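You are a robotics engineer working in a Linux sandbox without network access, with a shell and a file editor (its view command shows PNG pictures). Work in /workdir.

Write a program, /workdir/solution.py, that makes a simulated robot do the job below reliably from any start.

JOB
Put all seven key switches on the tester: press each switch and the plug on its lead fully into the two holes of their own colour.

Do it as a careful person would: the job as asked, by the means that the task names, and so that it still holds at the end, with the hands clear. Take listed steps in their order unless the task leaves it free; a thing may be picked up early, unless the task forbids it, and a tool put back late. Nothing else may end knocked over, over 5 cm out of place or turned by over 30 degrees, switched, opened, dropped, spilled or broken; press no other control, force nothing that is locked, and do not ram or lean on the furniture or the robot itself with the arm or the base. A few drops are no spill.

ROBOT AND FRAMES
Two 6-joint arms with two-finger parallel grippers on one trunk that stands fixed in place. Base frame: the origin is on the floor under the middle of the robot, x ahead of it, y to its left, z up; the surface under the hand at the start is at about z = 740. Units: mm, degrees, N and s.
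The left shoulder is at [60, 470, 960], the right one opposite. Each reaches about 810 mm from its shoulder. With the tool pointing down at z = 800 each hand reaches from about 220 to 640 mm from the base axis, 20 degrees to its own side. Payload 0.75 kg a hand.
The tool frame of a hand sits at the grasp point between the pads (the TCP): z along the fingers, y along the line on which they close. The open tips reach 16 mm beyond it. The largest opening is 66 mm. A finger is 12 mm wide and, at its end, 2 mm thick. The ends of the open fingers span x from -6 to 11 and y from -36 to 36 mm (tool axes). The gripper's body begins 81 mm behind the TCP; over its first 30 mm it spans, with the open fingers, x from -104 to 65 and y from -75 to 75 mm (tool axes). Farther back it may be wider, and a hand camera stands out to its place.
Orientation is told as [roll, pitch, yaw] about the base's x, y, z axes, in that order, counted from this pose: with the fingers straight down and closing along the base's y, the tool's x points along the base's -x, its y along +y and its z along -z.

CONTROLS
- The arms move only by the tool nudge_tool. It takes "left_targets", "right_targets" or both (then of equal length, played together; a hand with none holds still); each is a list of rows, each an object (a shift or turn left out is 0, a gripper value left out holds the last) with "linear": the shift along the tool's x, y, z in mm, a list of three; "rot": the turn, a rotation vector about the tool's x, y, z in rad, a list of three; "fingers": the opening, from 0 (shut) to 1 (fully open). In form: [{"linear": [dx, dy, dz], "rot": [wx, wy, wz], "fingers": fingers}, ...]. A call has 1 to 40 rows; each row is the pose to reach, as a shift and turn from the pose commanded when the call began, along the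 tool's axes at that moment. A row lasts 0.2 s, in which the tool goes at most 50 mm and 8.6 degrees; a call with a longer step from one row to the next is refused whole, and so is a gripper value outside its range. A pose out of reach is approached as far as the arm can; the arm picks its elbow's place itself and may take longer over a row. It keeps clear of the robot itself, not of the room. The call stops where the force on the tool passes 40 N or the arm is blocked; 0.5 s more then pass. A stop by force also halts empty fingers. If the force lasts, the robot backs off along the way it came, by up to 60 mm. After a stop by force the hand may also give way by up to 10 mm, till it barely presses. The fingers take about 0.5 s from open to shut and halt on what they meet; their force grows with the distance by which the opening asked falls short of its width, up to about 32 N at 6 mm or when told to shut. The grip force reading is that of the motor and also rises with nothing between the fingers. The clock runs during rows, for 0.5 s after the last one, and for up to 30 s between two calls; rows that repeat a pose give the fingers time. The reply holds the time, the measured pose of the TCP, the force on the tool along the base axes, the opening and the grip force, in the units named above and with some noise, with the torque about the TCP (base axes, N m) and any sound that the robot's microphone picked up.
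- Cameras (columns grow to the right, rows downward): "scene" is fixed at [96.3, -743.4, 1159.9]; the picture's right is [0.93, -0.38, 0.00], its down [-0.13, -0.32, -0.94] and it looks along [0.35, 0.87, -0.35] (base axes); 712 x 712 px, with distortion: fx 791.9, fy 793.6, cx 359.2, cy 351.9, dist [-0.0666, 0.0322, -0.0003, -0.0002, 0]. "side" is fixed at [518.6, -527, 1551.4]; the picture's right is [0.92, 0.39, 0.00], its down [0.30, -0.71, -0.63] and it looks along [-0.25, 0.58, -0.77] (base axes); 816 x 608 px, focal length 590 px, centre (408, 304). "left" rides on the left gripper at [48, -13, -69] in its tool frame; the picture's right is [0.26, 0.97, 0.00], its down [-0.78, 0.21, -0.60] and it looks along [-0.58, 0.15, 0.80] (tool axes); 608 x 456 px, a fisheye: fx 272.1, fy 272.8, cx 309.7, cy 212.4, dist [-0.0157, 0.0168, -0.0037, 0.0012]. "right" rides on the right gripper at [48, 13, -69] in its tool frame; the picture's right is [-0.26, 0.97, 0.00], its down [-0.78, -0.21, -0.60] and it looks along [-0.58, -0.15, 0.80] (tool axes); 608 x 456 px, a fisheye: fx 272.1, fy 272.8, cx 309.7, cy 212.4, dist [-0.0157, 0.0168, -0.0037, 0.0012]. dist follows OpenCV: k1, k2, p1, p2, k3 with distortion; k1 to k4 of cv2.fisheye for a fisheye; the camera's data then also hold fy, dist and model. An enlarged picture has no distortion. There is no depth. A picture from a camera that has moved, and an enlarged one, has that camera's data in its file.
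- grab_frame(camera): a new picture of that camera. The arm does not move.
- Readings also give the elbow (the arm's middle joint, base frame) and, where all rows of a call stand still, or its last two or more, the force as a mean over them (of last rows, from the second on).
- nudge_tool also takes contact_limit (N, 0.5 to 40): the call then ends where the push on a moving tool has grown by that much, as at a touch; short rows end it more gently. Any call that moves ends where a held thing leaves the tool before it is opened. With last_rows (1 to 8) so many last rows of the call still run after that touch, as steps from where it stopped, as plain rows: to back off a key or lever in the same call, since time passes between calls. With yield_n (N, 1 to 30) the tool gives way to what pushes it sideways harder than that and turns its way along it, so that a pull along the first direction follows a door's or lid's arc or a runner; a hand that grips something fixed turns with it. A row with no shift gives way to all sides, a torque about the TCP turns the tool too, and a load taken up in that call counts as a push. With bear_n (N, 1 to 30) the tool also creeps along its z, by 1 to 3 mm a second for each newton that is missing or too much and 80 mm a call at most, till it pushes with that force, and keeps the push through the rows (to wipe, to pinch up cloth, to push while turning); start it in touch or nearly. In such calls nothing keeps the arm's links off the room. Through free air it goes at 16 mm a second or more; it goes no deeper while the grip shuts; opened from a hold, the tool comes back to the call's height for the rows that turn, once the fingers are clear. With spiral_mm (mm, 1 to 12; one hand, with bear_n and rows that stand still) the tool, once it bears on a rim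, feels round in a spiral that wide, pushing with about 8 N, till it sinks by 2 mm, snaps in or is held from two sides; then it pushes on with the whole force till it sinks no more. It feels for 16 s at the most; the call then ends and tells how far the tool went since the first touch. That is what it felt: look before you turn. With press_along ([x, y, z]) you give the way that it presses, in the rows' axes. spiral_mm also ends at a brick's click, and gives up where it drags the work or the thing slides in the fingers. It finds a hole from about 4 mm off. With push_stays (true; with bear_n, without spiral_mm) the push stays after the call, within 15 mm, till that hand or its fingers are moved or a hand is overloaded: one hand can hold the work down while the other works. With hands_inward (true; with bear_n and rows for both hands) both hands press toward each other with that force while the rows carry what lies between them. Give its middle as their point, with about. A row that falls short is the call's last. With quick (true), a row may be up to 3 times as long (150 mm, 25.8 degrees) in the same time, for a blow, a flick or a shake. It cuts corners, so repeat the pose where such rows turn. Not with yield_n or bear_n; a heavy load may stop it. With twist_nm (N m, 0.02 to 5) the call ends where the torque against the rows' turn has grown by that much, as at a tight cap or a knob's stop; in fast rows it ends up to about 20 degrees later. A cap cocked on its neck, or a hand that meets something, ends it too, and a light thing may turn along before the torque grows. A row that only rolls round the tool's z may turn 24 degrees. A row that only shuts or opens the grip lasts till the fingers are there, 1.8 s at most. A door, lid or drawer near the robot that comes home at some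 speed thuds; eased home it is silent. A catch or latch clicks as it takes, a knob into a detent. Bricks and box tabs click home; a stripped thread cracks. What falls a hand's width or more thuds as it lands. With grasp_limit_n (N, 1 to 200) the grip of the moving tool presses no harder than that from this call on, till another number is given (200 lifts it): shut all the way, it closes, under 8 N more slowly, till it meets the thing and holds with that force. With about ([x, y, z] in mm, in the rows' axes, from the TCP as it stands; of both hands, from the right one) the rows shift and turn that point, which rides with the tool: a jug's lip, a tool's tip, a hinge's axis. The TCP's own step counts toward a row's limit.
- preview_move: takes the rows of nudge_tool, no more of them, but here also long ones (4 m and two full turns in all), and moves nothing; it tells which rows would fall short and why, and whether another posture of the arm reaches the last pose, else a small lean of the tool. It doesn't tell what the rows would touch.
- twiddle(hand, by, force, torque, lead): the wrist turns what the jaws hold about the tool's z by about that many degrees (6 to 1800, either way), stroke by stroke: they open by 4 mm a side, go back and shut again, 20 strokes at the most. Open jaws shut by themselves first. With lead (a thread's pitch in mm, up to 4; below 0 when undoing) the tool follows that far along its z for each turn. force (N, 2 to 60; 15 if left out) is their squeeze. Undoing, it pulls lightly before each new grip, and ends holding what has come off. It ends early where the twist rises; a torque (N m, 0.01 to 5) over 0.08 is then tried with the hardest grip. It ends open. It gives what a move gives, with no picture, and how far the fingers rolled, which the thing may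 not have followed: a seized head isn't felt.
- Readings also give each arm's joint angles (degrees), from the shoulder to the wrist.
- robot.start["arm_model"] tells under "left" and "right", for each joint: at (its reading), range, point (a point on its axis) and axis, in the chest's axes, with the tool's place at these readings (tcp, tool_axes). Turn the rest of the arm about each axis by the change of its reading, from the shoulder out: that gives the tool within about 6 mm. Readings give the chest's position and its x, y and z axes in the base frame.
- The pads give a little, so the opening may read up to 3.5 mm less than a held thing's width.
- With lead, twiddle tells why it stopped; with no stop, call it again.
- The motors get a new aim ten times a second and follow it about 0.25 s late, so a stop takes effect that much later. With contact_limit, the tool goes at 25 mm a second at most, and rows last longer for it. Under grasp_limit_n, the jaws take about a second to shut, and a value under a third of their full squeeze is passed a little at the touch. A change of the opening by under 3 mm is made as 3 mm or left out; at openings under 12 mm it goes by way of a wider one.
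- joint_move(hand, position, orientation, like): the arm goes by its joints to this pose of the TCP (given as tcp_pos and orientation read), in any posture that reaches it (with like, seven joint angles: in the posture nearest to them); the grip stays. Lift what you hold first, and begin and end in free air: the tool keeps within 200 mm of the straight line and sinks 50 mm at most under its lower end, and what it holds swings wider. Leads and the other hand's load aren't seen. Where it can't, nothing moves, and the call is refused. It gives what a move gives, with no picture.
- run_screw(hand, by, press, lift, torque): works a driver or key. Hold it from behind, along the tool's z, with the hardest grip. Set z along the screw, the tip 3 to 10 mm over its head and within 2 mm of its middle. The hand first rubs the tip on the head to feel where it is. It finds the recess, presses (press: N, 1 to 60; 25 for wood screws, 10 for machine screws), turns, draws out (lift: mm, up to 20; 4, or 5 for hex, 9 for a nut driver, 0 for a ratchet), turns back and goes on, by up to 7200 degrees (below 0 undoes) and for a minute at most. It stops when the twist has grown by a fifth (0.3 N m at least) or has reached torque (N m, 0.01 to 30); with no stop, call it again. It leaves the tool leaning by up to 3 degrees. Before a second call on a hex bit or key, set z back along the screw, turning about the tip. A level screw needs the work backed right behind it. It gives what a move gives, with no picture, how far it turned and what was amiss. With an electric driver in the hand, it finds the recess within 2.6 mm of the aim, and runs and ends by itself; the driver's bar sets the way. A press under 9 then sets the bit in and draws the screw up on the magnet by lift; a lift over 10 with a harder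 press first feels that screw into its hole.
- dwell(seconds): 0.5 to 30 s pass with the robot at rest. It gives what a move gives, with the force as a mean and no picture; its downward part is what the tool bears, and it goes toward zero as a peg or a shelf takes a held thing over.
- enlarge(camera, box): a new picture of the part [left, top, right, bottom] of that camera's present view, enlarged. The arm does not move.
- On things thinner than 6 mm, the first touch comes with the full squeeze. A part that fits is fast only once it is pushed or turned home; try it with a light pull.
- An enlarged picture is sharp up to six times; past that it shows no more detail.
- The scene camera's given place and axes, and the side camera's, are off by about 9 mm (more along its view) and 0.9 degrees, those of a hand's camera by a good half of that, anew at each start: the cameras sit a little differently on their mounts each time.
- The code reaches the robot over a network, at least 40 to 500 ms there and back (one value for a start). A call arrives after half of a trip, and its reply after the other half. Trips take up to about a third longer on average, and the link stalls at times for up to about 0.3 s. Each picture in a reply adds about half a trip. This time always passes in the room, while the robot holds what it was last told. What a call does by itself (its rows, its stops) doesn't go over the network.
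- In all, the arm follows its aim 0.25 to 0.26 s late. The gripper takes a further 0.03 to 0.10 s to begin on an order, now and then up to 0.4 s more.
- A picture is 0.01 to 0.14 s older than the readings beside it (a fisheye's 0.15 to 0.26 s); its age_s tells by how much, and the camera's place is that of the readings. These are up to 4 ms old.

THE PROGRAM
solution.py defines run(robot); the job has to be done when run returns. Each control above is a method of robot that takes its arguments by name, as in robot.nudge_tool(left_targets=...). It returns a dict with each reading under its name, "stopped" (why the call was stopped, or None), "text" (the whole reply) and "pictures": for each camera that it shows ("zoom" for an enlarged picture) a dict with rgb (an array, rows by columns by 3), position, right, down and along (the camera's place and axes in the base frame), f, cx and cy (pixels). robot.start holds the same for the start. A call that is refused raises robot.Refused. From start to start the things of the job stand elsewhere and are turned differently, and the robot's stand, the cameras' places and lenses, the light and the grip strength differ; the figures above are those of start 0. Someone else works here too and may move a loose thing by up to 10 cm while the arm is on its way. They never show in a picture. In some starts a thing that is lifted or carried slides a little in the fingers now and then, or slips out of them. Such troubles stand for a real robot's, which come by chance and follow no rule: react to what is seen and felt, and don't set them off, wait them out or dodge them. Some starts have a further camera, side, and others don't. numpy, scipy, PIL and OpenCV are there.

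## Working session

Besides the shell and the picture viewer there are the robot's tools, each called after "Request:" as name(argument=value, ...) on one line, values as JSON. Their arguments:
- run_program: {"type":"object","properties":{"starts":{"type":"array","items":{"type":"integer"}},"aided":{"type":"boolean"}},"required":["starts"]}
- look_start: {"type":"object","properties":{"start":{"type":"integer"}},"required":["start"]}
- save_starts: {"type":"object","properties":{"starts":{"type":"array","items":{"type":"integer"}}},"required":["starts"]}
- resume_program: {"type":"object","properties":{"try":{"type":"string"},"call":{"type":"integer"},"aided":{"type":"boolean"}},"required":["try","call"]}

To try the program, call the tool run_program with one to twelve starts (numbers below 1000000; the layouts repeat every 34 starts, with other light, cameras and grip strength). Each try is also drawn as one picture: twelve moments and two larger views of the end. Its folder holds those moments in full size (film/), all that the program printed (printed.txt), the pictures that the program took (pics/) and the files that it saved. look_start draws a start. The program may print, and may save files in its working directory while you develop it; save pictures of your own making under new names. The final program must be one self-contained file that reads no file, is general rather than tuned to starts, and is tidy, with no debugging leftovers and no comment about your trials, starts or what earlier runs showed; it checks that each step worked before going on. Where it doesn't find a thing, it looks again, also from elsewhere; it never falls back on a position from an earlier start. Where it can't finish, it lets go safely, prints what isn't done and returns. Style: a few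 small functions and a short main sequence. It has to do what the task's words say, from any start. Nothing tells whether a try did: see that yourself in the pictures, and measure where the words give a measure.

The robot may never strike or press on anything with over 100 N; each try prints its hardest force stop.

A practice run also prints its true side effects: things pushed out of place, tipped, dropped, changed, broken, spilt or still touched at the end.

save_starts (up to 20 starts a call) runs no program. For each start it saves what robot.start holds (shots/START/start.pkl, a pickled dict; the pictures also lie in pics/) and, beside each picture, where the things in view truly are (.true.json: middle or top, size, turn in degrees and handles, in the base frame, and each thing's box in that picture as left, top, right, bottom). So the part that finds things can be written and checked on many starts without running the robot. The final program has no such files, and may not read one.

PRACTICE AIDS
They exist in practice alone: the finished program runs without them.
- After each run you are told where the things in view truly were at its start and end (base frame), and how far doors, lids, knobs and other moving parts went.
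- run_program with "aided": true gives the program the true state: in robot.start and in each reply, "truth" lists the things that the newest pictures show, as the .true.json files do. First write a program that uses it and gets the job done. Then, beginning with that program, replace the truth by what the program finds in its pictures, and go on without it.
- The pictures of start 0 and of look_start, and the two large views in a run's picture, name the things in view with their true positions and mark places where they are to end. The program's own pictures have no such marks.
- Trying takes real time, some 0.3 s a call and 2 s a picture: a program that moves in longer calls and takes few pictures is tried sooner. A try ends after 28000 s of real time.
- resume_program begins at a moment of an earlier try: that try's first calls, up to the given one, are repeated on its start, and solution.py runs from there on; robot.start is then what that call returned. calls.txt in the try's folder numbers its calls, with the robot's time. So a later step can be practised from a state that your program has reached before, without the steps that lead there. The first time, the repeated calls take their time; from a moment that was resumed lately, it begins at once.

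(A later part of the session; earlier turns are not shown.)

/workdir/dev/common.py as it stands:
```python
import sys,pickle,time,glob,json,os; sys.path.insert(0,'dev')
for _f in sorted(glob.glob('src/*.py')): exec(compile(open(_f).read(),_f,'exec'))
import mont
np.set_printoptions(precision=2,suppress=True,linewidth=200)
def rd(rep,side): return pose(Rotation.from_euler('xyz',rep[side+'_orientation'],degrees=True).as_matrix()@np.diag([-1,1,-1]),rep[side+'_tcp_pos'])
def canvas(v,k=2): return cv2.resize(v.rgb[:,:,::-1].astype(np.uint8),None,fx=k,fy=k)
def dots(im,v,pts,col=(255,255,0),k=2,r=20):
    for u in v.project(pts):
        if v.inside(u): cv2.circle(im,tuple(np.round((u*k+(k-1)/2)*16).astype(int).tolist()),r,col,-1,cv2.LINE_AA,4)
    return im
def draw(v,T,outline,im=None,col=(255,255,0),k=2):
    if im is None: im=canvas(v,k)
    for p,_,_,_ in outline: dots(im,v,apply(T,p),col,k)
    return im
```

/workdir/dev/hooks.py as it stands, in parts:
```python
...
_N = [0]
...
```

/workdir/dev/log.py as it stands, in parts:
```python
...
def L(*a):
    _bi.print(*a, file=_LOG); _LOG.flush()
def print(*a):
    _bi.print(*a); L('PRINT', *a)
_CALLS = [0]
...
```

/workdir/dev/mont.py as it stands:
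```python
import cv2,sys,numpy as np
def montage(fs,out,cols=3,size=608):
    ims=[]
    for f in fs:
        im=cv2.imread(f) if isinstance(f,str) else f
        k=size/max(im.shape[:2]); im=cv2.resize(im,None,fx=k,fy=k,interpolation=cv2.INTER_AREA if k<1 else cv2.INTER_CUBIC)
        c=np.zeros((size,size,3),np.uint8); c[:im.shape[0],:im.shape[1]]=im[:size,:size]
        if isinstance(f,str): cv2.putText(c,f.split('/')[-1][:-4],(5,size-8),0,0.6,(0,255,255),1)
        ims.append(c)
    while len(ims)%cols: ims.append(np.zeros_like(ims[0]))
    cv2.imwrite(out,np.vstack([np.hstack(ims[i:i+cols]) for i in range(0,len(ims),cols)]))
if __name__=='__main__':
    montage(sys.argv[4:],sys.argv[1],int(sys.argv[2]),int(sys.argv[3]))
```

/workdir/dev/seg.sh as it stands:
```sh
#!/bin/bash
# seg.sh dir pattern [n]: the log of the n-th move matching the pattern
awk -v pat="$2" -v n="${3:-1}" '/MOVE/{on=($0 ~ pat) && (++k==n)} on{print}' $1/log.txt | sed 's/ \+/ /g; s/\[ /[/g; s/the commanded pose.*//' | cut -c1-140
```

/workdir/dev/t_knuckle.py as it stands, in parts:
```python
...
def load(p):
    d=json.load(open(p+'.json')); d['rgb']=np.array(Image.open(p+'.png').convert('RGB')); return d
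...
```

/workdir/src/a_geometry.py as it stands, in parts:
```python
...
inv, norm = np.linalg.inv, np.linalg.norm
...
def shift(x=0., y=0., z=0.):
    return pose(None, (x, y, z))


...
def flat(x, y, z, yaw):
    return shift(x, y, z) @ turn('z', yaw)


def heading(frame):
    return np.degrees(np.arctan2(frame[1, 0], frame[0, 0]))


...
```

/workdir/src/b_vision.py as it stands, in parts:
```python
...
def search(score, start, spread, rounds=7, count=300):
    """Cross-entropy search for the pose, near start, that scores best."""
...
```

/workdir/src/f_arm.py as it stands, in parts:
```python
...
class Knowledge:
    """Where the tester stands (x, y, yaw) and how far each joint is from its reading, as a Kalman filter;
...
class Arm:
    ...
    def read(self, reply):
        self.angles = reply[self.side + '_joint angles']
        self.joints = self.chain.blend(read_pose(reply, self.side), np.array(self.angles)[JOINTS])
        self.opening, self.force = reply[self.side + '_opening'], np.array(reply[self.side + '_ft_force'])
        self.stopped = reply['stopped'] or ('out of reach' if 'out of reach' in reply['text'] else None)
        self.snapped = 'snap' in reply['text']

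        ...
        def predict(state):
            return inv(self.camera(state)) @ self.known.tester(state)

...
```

```bash
cd /workdir/runs && python3 ../dev/mont.py ../tmp/a.png 3 500 026_start5/fit_114.jpg 026_start5/fit_117.jpg 026_start5/fit_119.jpg 026_start6/fit_068.jpg 026_start6/fit_073.jpg 026_start6/fit_075.jpg; cd ..; dev/seg.sh runs/026_start6 "green plug.*HOME" | head -24;  dev/seg.sh runs/026_start5 "yellow switch.*HOME" | awk 'NR<26'
```

```text
[c279 t581 f72] MOVE left green plug p40 cost 1.76 (442 89 746 | 12) HOME (451 77 777 | -2) roll 10
 fit_part f73 agree 0.89 [-3.17 1.91 -0.8 0.19 -0.38 1.04]
 fit_part f74 agree 0.98 [0.43 -0.63 0.22 -0.39 0.12 -1.24]
[c289 t598 f74] picked; opening 12.0 off [1.95 0. -1.75 0. -0. 0. ] force [-2.2 3.4 3.8]
 c291 follow tip [-13.4 2.9 -1.79] bias [0. 0.] F [-1.6 3.9 0.7] op 12.0
 fit_part f75 agree 0.81 [-0.57 0.27 1.05 0.35 0.3 1.12]
 c293 follow tip [-5.48 3.62 -8.36] bias [0. 0.] F [0.8 -2.9 -0.8] op 12.0
 fit_part f76 agree 0.82 [0.01 0.05 -0.03 0.17 -0.07 -0. ]
 c295 follow tip [1.45 1.21 -3.49] bias [0. 0.] F [-1.3 1.8 0.8] op 12.0
 c296 follow tip [-10.06 3.89 -7.18] bias [-0.42 1.22] F [1. -2. -2.4] op 12.0
 c297 follow tip [-14.5 2.4 -4.67] bias [-0.42 1.22] F [1. -0.9 -0.6] op 12.0
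 c298 follow tip [-5.69 2.37 -5.41] bias [-0.42 1.22] F [0.9 -1.2 -1.8] op 12.0
 c299 follow tip [1.68 -0.19 0.41] bias [-0.42 1.22] F [-0.3 0.5 1.8] op 12.0
 c300 follow tip [2.12 -0.36 0.27] bias [-0.36 1.08] F [-4.2 5. 2.5] op 12.0
 c301 follow tip [2.95 -0.5 -0.49] bias [-0.36 1.08] F [-7.2 3.5 5. ] op 12.0
 c302 press tip [4.43 -0.16 -0.75] bias [-0.36 1.08] F [-6.6 -5.3 3.4] op 12.0
 c303 press tip [7.54 -0.22 -0.56] bias [-0.36 1.08] F [-19.2 9.2 7.6] op 12.0
 ~ 304 heard: snap
 c304 press tip [11.27 -0.54 -0.59] bias [-0.36 1.08] F [-21.7 4.5 7.7] op 12.0
[c304 t626 f76] inserted; snapped True
[c307 t632 f76] let go
[c316 t649 f80] survey 8 missing [] tester [462.65 12.31 -1.75]
[c564 t1252 f138] MOVE right yellow switch p10 cost 0.00 (471 -295 750 | -7) HOME (412 -78 777 | -1) roll 10
 fit_part f139 agree 0.80 [1.99 -16.03 3.23 1.64 -0.36 5.77]
 fit_part f140 agree 0.87 [-0.23 -1.11 0.17 0.01 0.36 -0.21]
[c572 t1267 f140] picked; opening 18.8 off [0.74 0. 0.92 0. 0. 0. ] force [-3.8 -2.7 0.6]
[c575 t1283 f140] carried; opening 18.8
 c576 follow tip [-15.06 -0.91 0.67] bias [0. 0.] F [-1.5 -1.8 -0.5] op 18.8
 fit_part f141 agree 0.85 [0.1 -0.09 -1.07 -0.3 -4.63 -0.29]
 c578 follow tip [-6.8 -1.91 -1.63] bias [0. 0.] F [-2.2 -1.8 0.2] op 18.8
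 fit_part f142 agree 0.83 [-0.15 0.11 0.22 -0.02 -0.16 0.06]
 c580 follow tip [0.62 -1.65 -1.26] bias [0. 0.] F [0. -1.6 -0.3] op 18.8
 c581 follow tip [-10.88 -4.14 -8.83] bias [0.58 0.44] F [4.3 5.5 -1.6] op 18.8
 c582 follow tip [-14.49 -2.65 -6.76] bias [0.58 0.44] F [5.3 4.9 -2.5] op 18.8
 c583 follow tip [-5.74 -1.7 -1.08] bias [0.58 0.44] F [-2.1 -4.1 -0.6] op 18.8
 c584 follow tip [-0.01 -0.76 -0.87] bias [0.58 0.44] F [-3.6 -4.6 0.4] op 18.8
 c585 follow tip [1.76 0.7 -1.19] bias [0.84 0.74] F [-3.9 -3.8 -0.5] op 18.8
 c586 follow tip [1.91 1.81 -0.44] bias [0.84 0.74] F [-3.2 0.6 1.6] op 18.8
 c587 follow tip [-10.36 -2.82 -5.28] bias [0.84 0.74] F [4.1 6.3 -2.2] op 18.8
 c588 follow tip [-14.83 -2.5 -3.5 ] bias [0.84 0.74] F [1.2 0.3 -1.3] op 18.8
 c589 follow tip [-6.06 0.8 1.2 ] bias [0.84 0.74] F [-1.3 -2.2 -0.5] op 18.8
 c590 follow tip [1.85 0.27 0.52] bias [0.84 0.74] F [3.6 4.9 0.4] op 18.8
 c591 follow tip [1.75 0.11 0.26] bias [0.75 0.56] F [-3.3 -3.3 -0.6] op 18.8
 c592 follow tip [2.03 1.15 -0.98] bias [0.75 0.56] F [-6.2 -4.5 0.2] op 18.8
 c593 press tip [1.94 0.27 -2.77] bias [0.75 0.56] F [-2.3 8. -3.8] op 18.8
 c594 follow tip [-9.96 -1.97 -1.49] bias [0.75 0.56] F [-1.9 -1.8 -2.1] op 18.8
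 c595 follow tip [-12.48 -0.81 0.46] bias [0.75 0.56] F [5. 3.7 -1.1] op 18.8
```

View /workdir/tmp/a.png

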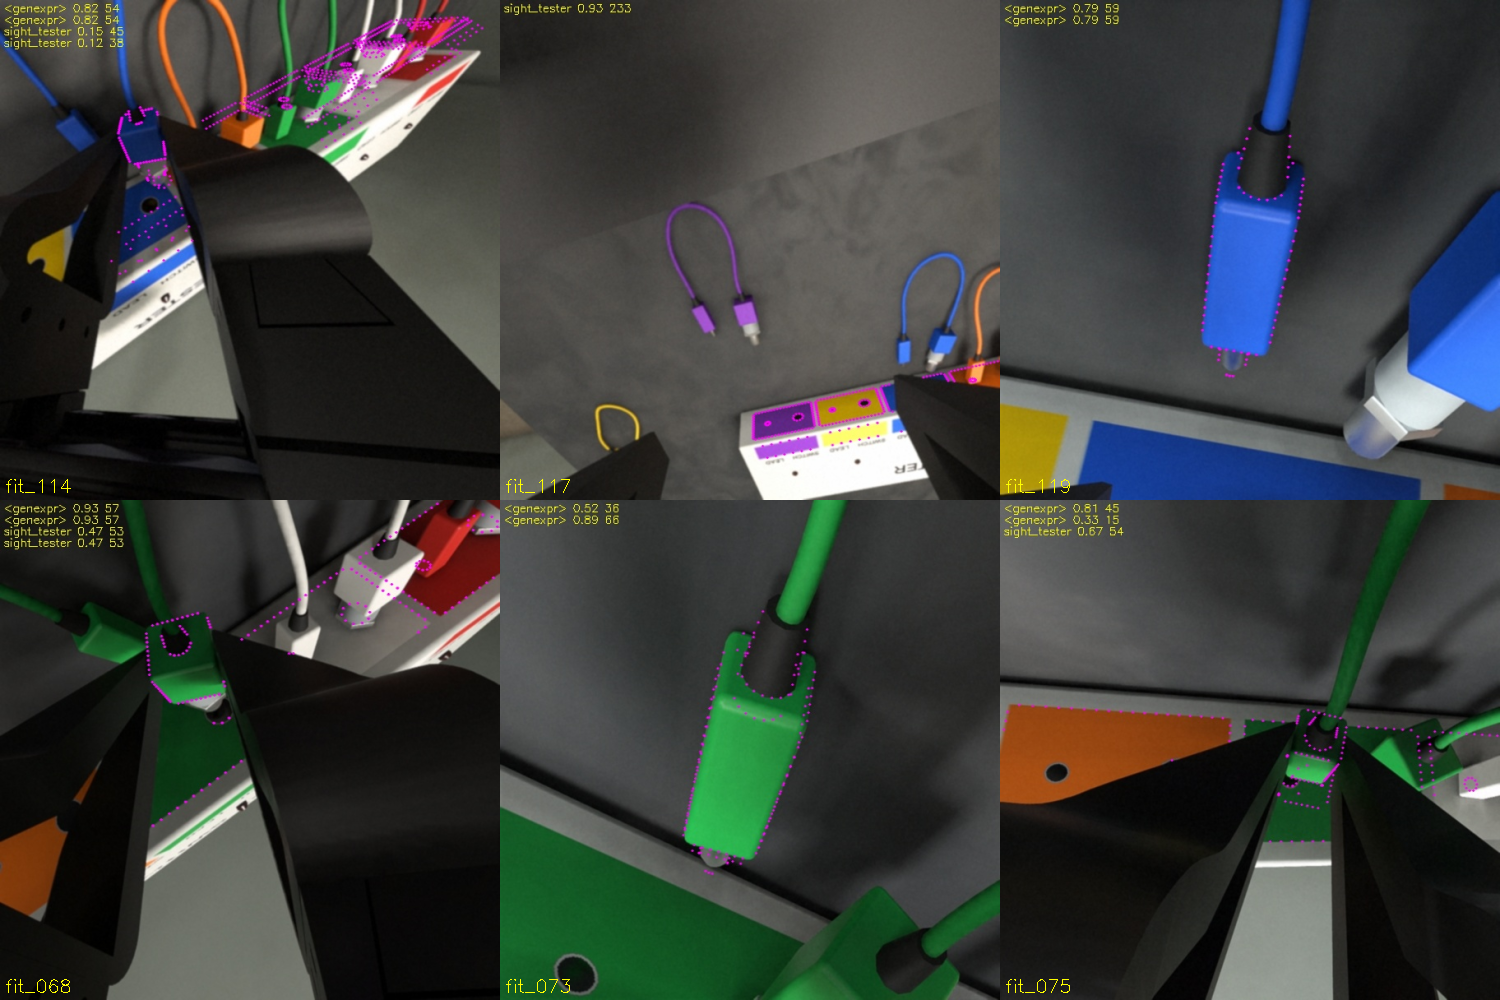

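```bash
cd /workdir/runs && python3 ../dev/mont.py ../tmp/a.png 3 500 026_start5/fit_109.jpg 026_start5/fit_110.jpg 026_start5/fit_113.jpg 026_start5/fit_118.jpg 026_start5/fit_141.jpg 026_start5/fit_142.jpg; cd ..; python3 - <<'EOF'
import pickle,glob,numpy as np
np.set_printoptions(precision=2,suppress=True,linewidth=200)
for f in sorted(glob.glob('runs/026_start5/plan_*.pkl')): print(f[-7:-4],pickle.load(open(f,'rb'))['state'])
EOF
```

```text
018 [430.06  65.08  -1.79   1.21  -0.52   0.48  -2.34  -2.87   1.    -2.32  -0.76   0.39   4.38   1.75   1.06]
042 [432.51  64.86  -1.75   1.01  -0.24   0.34  -2.32  -3.08   0.79  -2.64  -0.61   0.27   4.37   1.58   0.71]
066 [433.77  65.04  -1.69   0.9   -0.13   0.25  -2.36  -3.14   0.73  -2.85  -0.51   0.15   4.39   1.49   0.48]
098 [433.25  66.66  -1.45   1.25   0.2   -0.03  -2.57  -2.75   1.48  -2.94  -0.51   0.09   4.43   1.43   0.1 ]
128 [433.62  67.28  -1.34   1.34   0.13  -0.    -2.63  -2.68   1.68  -3.06  -0.45  -0.     4.47   1.38  -0.12]
152 [434.61  67.24  -1.37   1.26   0.17  -0.03  -2.64  -2.81   1.55  -3.2   -0.39  -0.08   4.52   1.35  -0.28]
184 [434.98  67.92  -1.26   1.27   0.18  -0.06  -2.68  -2.74   1.69  -3.32  -0.37  -0.16   4.55   1.34  -0.49]
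214 [435.42  68.28  -1.25   1.25   0.13  -0.02  -2.72  -2.74   1.73  -3.43  -0.33  -0.22   4.6    1.32  -0.67]
241 [435.94  68.01  -1.25   1.18   0.16  -0.03  -2.66  -2.83   1.63  -3.57  -0.3   -0.26   4.65   1.35  -0.79]
265 [436.55  67.83  -1.28   1.06   0.17  -0.04  -2.6   -2.92   1.49  -3.7   -0.29  -0.32   4.67   1.35  -0.87]
296 [436.16  69.13  -1.13   1.17   0.1   -0.02  -2.72  -2.72   1.76  -3.73  -0.23  -0.41   4.72   1.31  -1.09]
359 [435.7   69.38  -1.05   1.1    0.01   0.06  -2.66  -2.66   1.74  -3.81  -0.18  -0.46   4.76   1.31  -1.23]
391 [436.4   70.04  -0.92   1.02   0.01   0.07  -2.65  -2.68   1.81  -3.9   -0.16  -0.54   4.74   1.27  -1.45]
432 [436.78  70.16  -0.95   1.04  -0.11   0.2   -2.7   -2.81   1.78  -3.98  -0.11  -0.61   4.79   1.26  -1.54]
456 [437.43  69.97  -1.     0.98  -0.06   0.2   -2.7   -2.93   1.63  -4.1   -0.08  -0.65   4.83   1.29  -1.63]
486 [438.04  69.63  -1.06   0.9   -0.01   0.19  -2.68  -3.06   1.53  -4.24  -0.07  -0.7    4.89   1.33  -1.72]
516 [438.06  70.1   -0.95   0.95  -0.22   0.37  -2.71  -3.06   1.69  -4.32  -0.03  -0.77   4.89   1.32  -1.89]
540 [438.74  69.92  -0.96   0.87  -0.16   0.38  -2.7   -3.16   1.57  -4.43  -0.01  -0.81   4.91   1.33  -2.  ]
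564 [439.2   69.88  -0.96   0.79  -0.15   0.38  -2.65  -3.25   1.46  -4.53   0.02  -0.86   4.94   1.3   -2.08]
688 [437.5   67.63  -1.54   1.    -0.21   0.45  -2.68  -3.47   1.23  -3.32  -0.23  -0.3    4.57   1.39  -0.23]
720 [436.2   65.22  -1.79   1.1   -0.16   0.43  -2.54  -3.6    0.93  -2.77  -0.24  -0.17   4.32   1.6    0.59]
752 [435.21  64.46  -1.89   1.1   -0.16   0.39  -2.52  -3.58   0.81  -2.59  -0.23  -0.13   4.24   1.75   0.92]
784 [435.02  63.23  -1.96   1.13  -0.13   0.36  -2.43  -3.59   0.72  -2.51  -0.1   -0.24   4.18   1.89   1.14]
```

View /workdir/tmp/a.png

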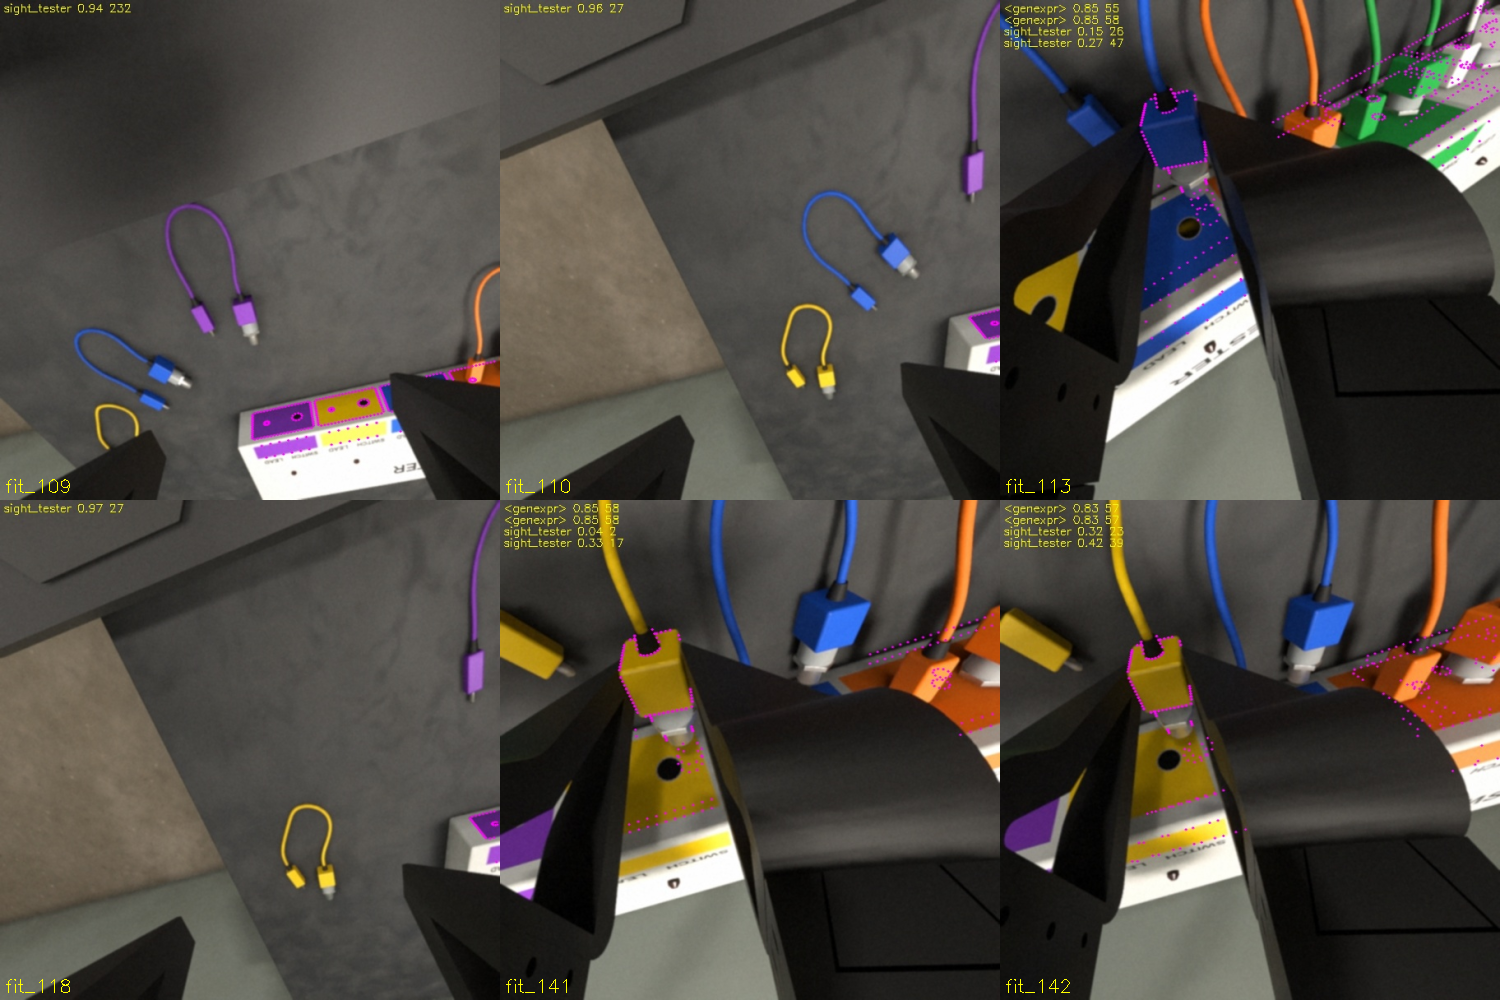

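```bash
cd /workdir && cat > dev/t_land.py <<'EOF'
exec(open('dev/common.py').read())
import re
rows=[]
for d in sys.argv[1:]:
    last=None
    for l in open(d+'/log.txt'):
        m=re.search(r'MOVE (\w+) (\w+) (\w+) p(-?\d+) cost ([\d.]+) \((-?\d+) (-?\d+) (\d+) \| (-?\d+)\) HOME \((-?\d+) (-?\d+) \d+ \| (-?\d+)\) roll (-?\d+)',l)
        if not m: continue
        if m[3]=='switch': last=m
        elif last and last[2]==m[2]:
            hole=flat(float(last[10]),float(last[11]),0,float(last[12]))@shift(25)
            p=inv(hole)@flat(float(m[6]),float(m[7]),0,float(m[9]))
            rows.append((int(last[13]),last[1],int(last[4]),p[0,3],p[1,3],heading(p),float(m[5]),d[-7:],m[2])); last=None
import itertools
for k,g in itertools.groupby(sorted(rows),key=lambda r:r[0]):
    print('roll',k,' '.join('%s%d(%.0f,%.0f,%.0f)%s'%(r[1][0],r[2],r[3],r[4],r[5],'!%.1f'%r[6] if r[6]>.8 else '') for r in g))
EOF
python3 dev/t_land.py runs/022* runs/023_start[134] runs/026*
cat >> dev/log.py <<'EOF'
_SIGHTS = []
_learn = Knowledge.learn
def _l(self, predict, fit):
    arm = _sys._getframe(1).f_locals['self']
    before = predict(self.state)
    _learn(self, predict, fit)
    _SIGHTS.append(dict(side=arm.side, joints=arm.joints.copy(), pose=fit.pose, cover=fit.cover, agree=fit.agree, count=fit.count, mount=arm.mount, nominal=arm.nominal, chain=arm.chain.__dict__, load=arm.load is not None, prior=before, caller=_sys._getframe(2).f_code.co_name, call=_CALLS[0]))
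    _pk.dump(_SIGHTS, open('sights.pkl', 'wb'))
    if arm.load: L('    sight f%d' % _N[0], 'agree %.2f n %d' % (fit.agree, fit.count), 'tool moved', (inv(predict(self.state)) @ inv(arm.mount) - inv(before) @ inv(arm.mount))[:3, 3])
Knowledge.learn = _l
EOF
```

```text
roll -25 l5(-33,-70,-16) l5(-28,-63,-7) l10(-36,-66,-0) l20(-31,-63,-10) l25(-34,-64,-11) l35(-26,-41,18)
roll -20 l25(-29,-58,-6)
roll -10 l5(-32,-62,-3) l5(-27,-58,5) l10(-27,-48,2) l20(-28,-54,-7)
roll -5 l5(-30,-56,2) l5(-30,-56,-2) l5(-29,-51,-4)
roll 0 l5(-39,-59,-13) l5(-38,-58,-11) l5(-36,-46,1) l5(-33,-55,-8) l5(-32,-52,-6) l5(-32,-55,-1) l5(-32,-54,-0) l5(-31,-56,-3) l5(-23,-47,12) l40(-37,-54,-11) r5(-40,-61,-13) r5(-35,-58,-5) r5(-35,-56,-8) r5(-34,-59,-2) r5(-34,-55,-9) r5(-33,-56,-8) r5(-33,-58,-1) r5(-29,-57,-0) r10(-38,-62,-7) r10(-36,-61,-9) r10(-32,-59,-1) r15(-36,-57,-4) r15(-36,-57,4) r15(-35,-61,-1) r15(-33,-58,-5) r15(-32,-54,-5) r20(-33,-62,-4) r35(-65,-68,19) r40(-33,-61,-13)
roll 5 l10(-37,-56,-11) l35(-34,-56,-12) l35(-31,-51,-4) l40(-40,-56,-9) l40(-39,-58,-15) l40(-39,-57,-12) l40(-33,-55,-15) r5(-30,-58,1) r20(-35,-56,1)
roll 10 l35(-29,-49,-7) r30(-34,-54,-10)
roll 15 l35(-32,-49,-9)
roll 20 r5(-33,-50,-7)
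roll 25 l30(-32,-45,-4) r5(-38,-29,-7)!1.2 r5(-30,-44,3) r5(-29,-45,6) r5(-28,-35,-2)!1.4 r5(-26,-39,12) r5(-23,-32,10)!1.6 r10(-25,-36,9) r20(-39,-56,-18) r30(-23,-28,14)!1.8 r35(-30,-41,-5)!1.0 r35(-29,-43,-6) r35(-27,-33,11)!1.0 r40(-24,-33,3)
```

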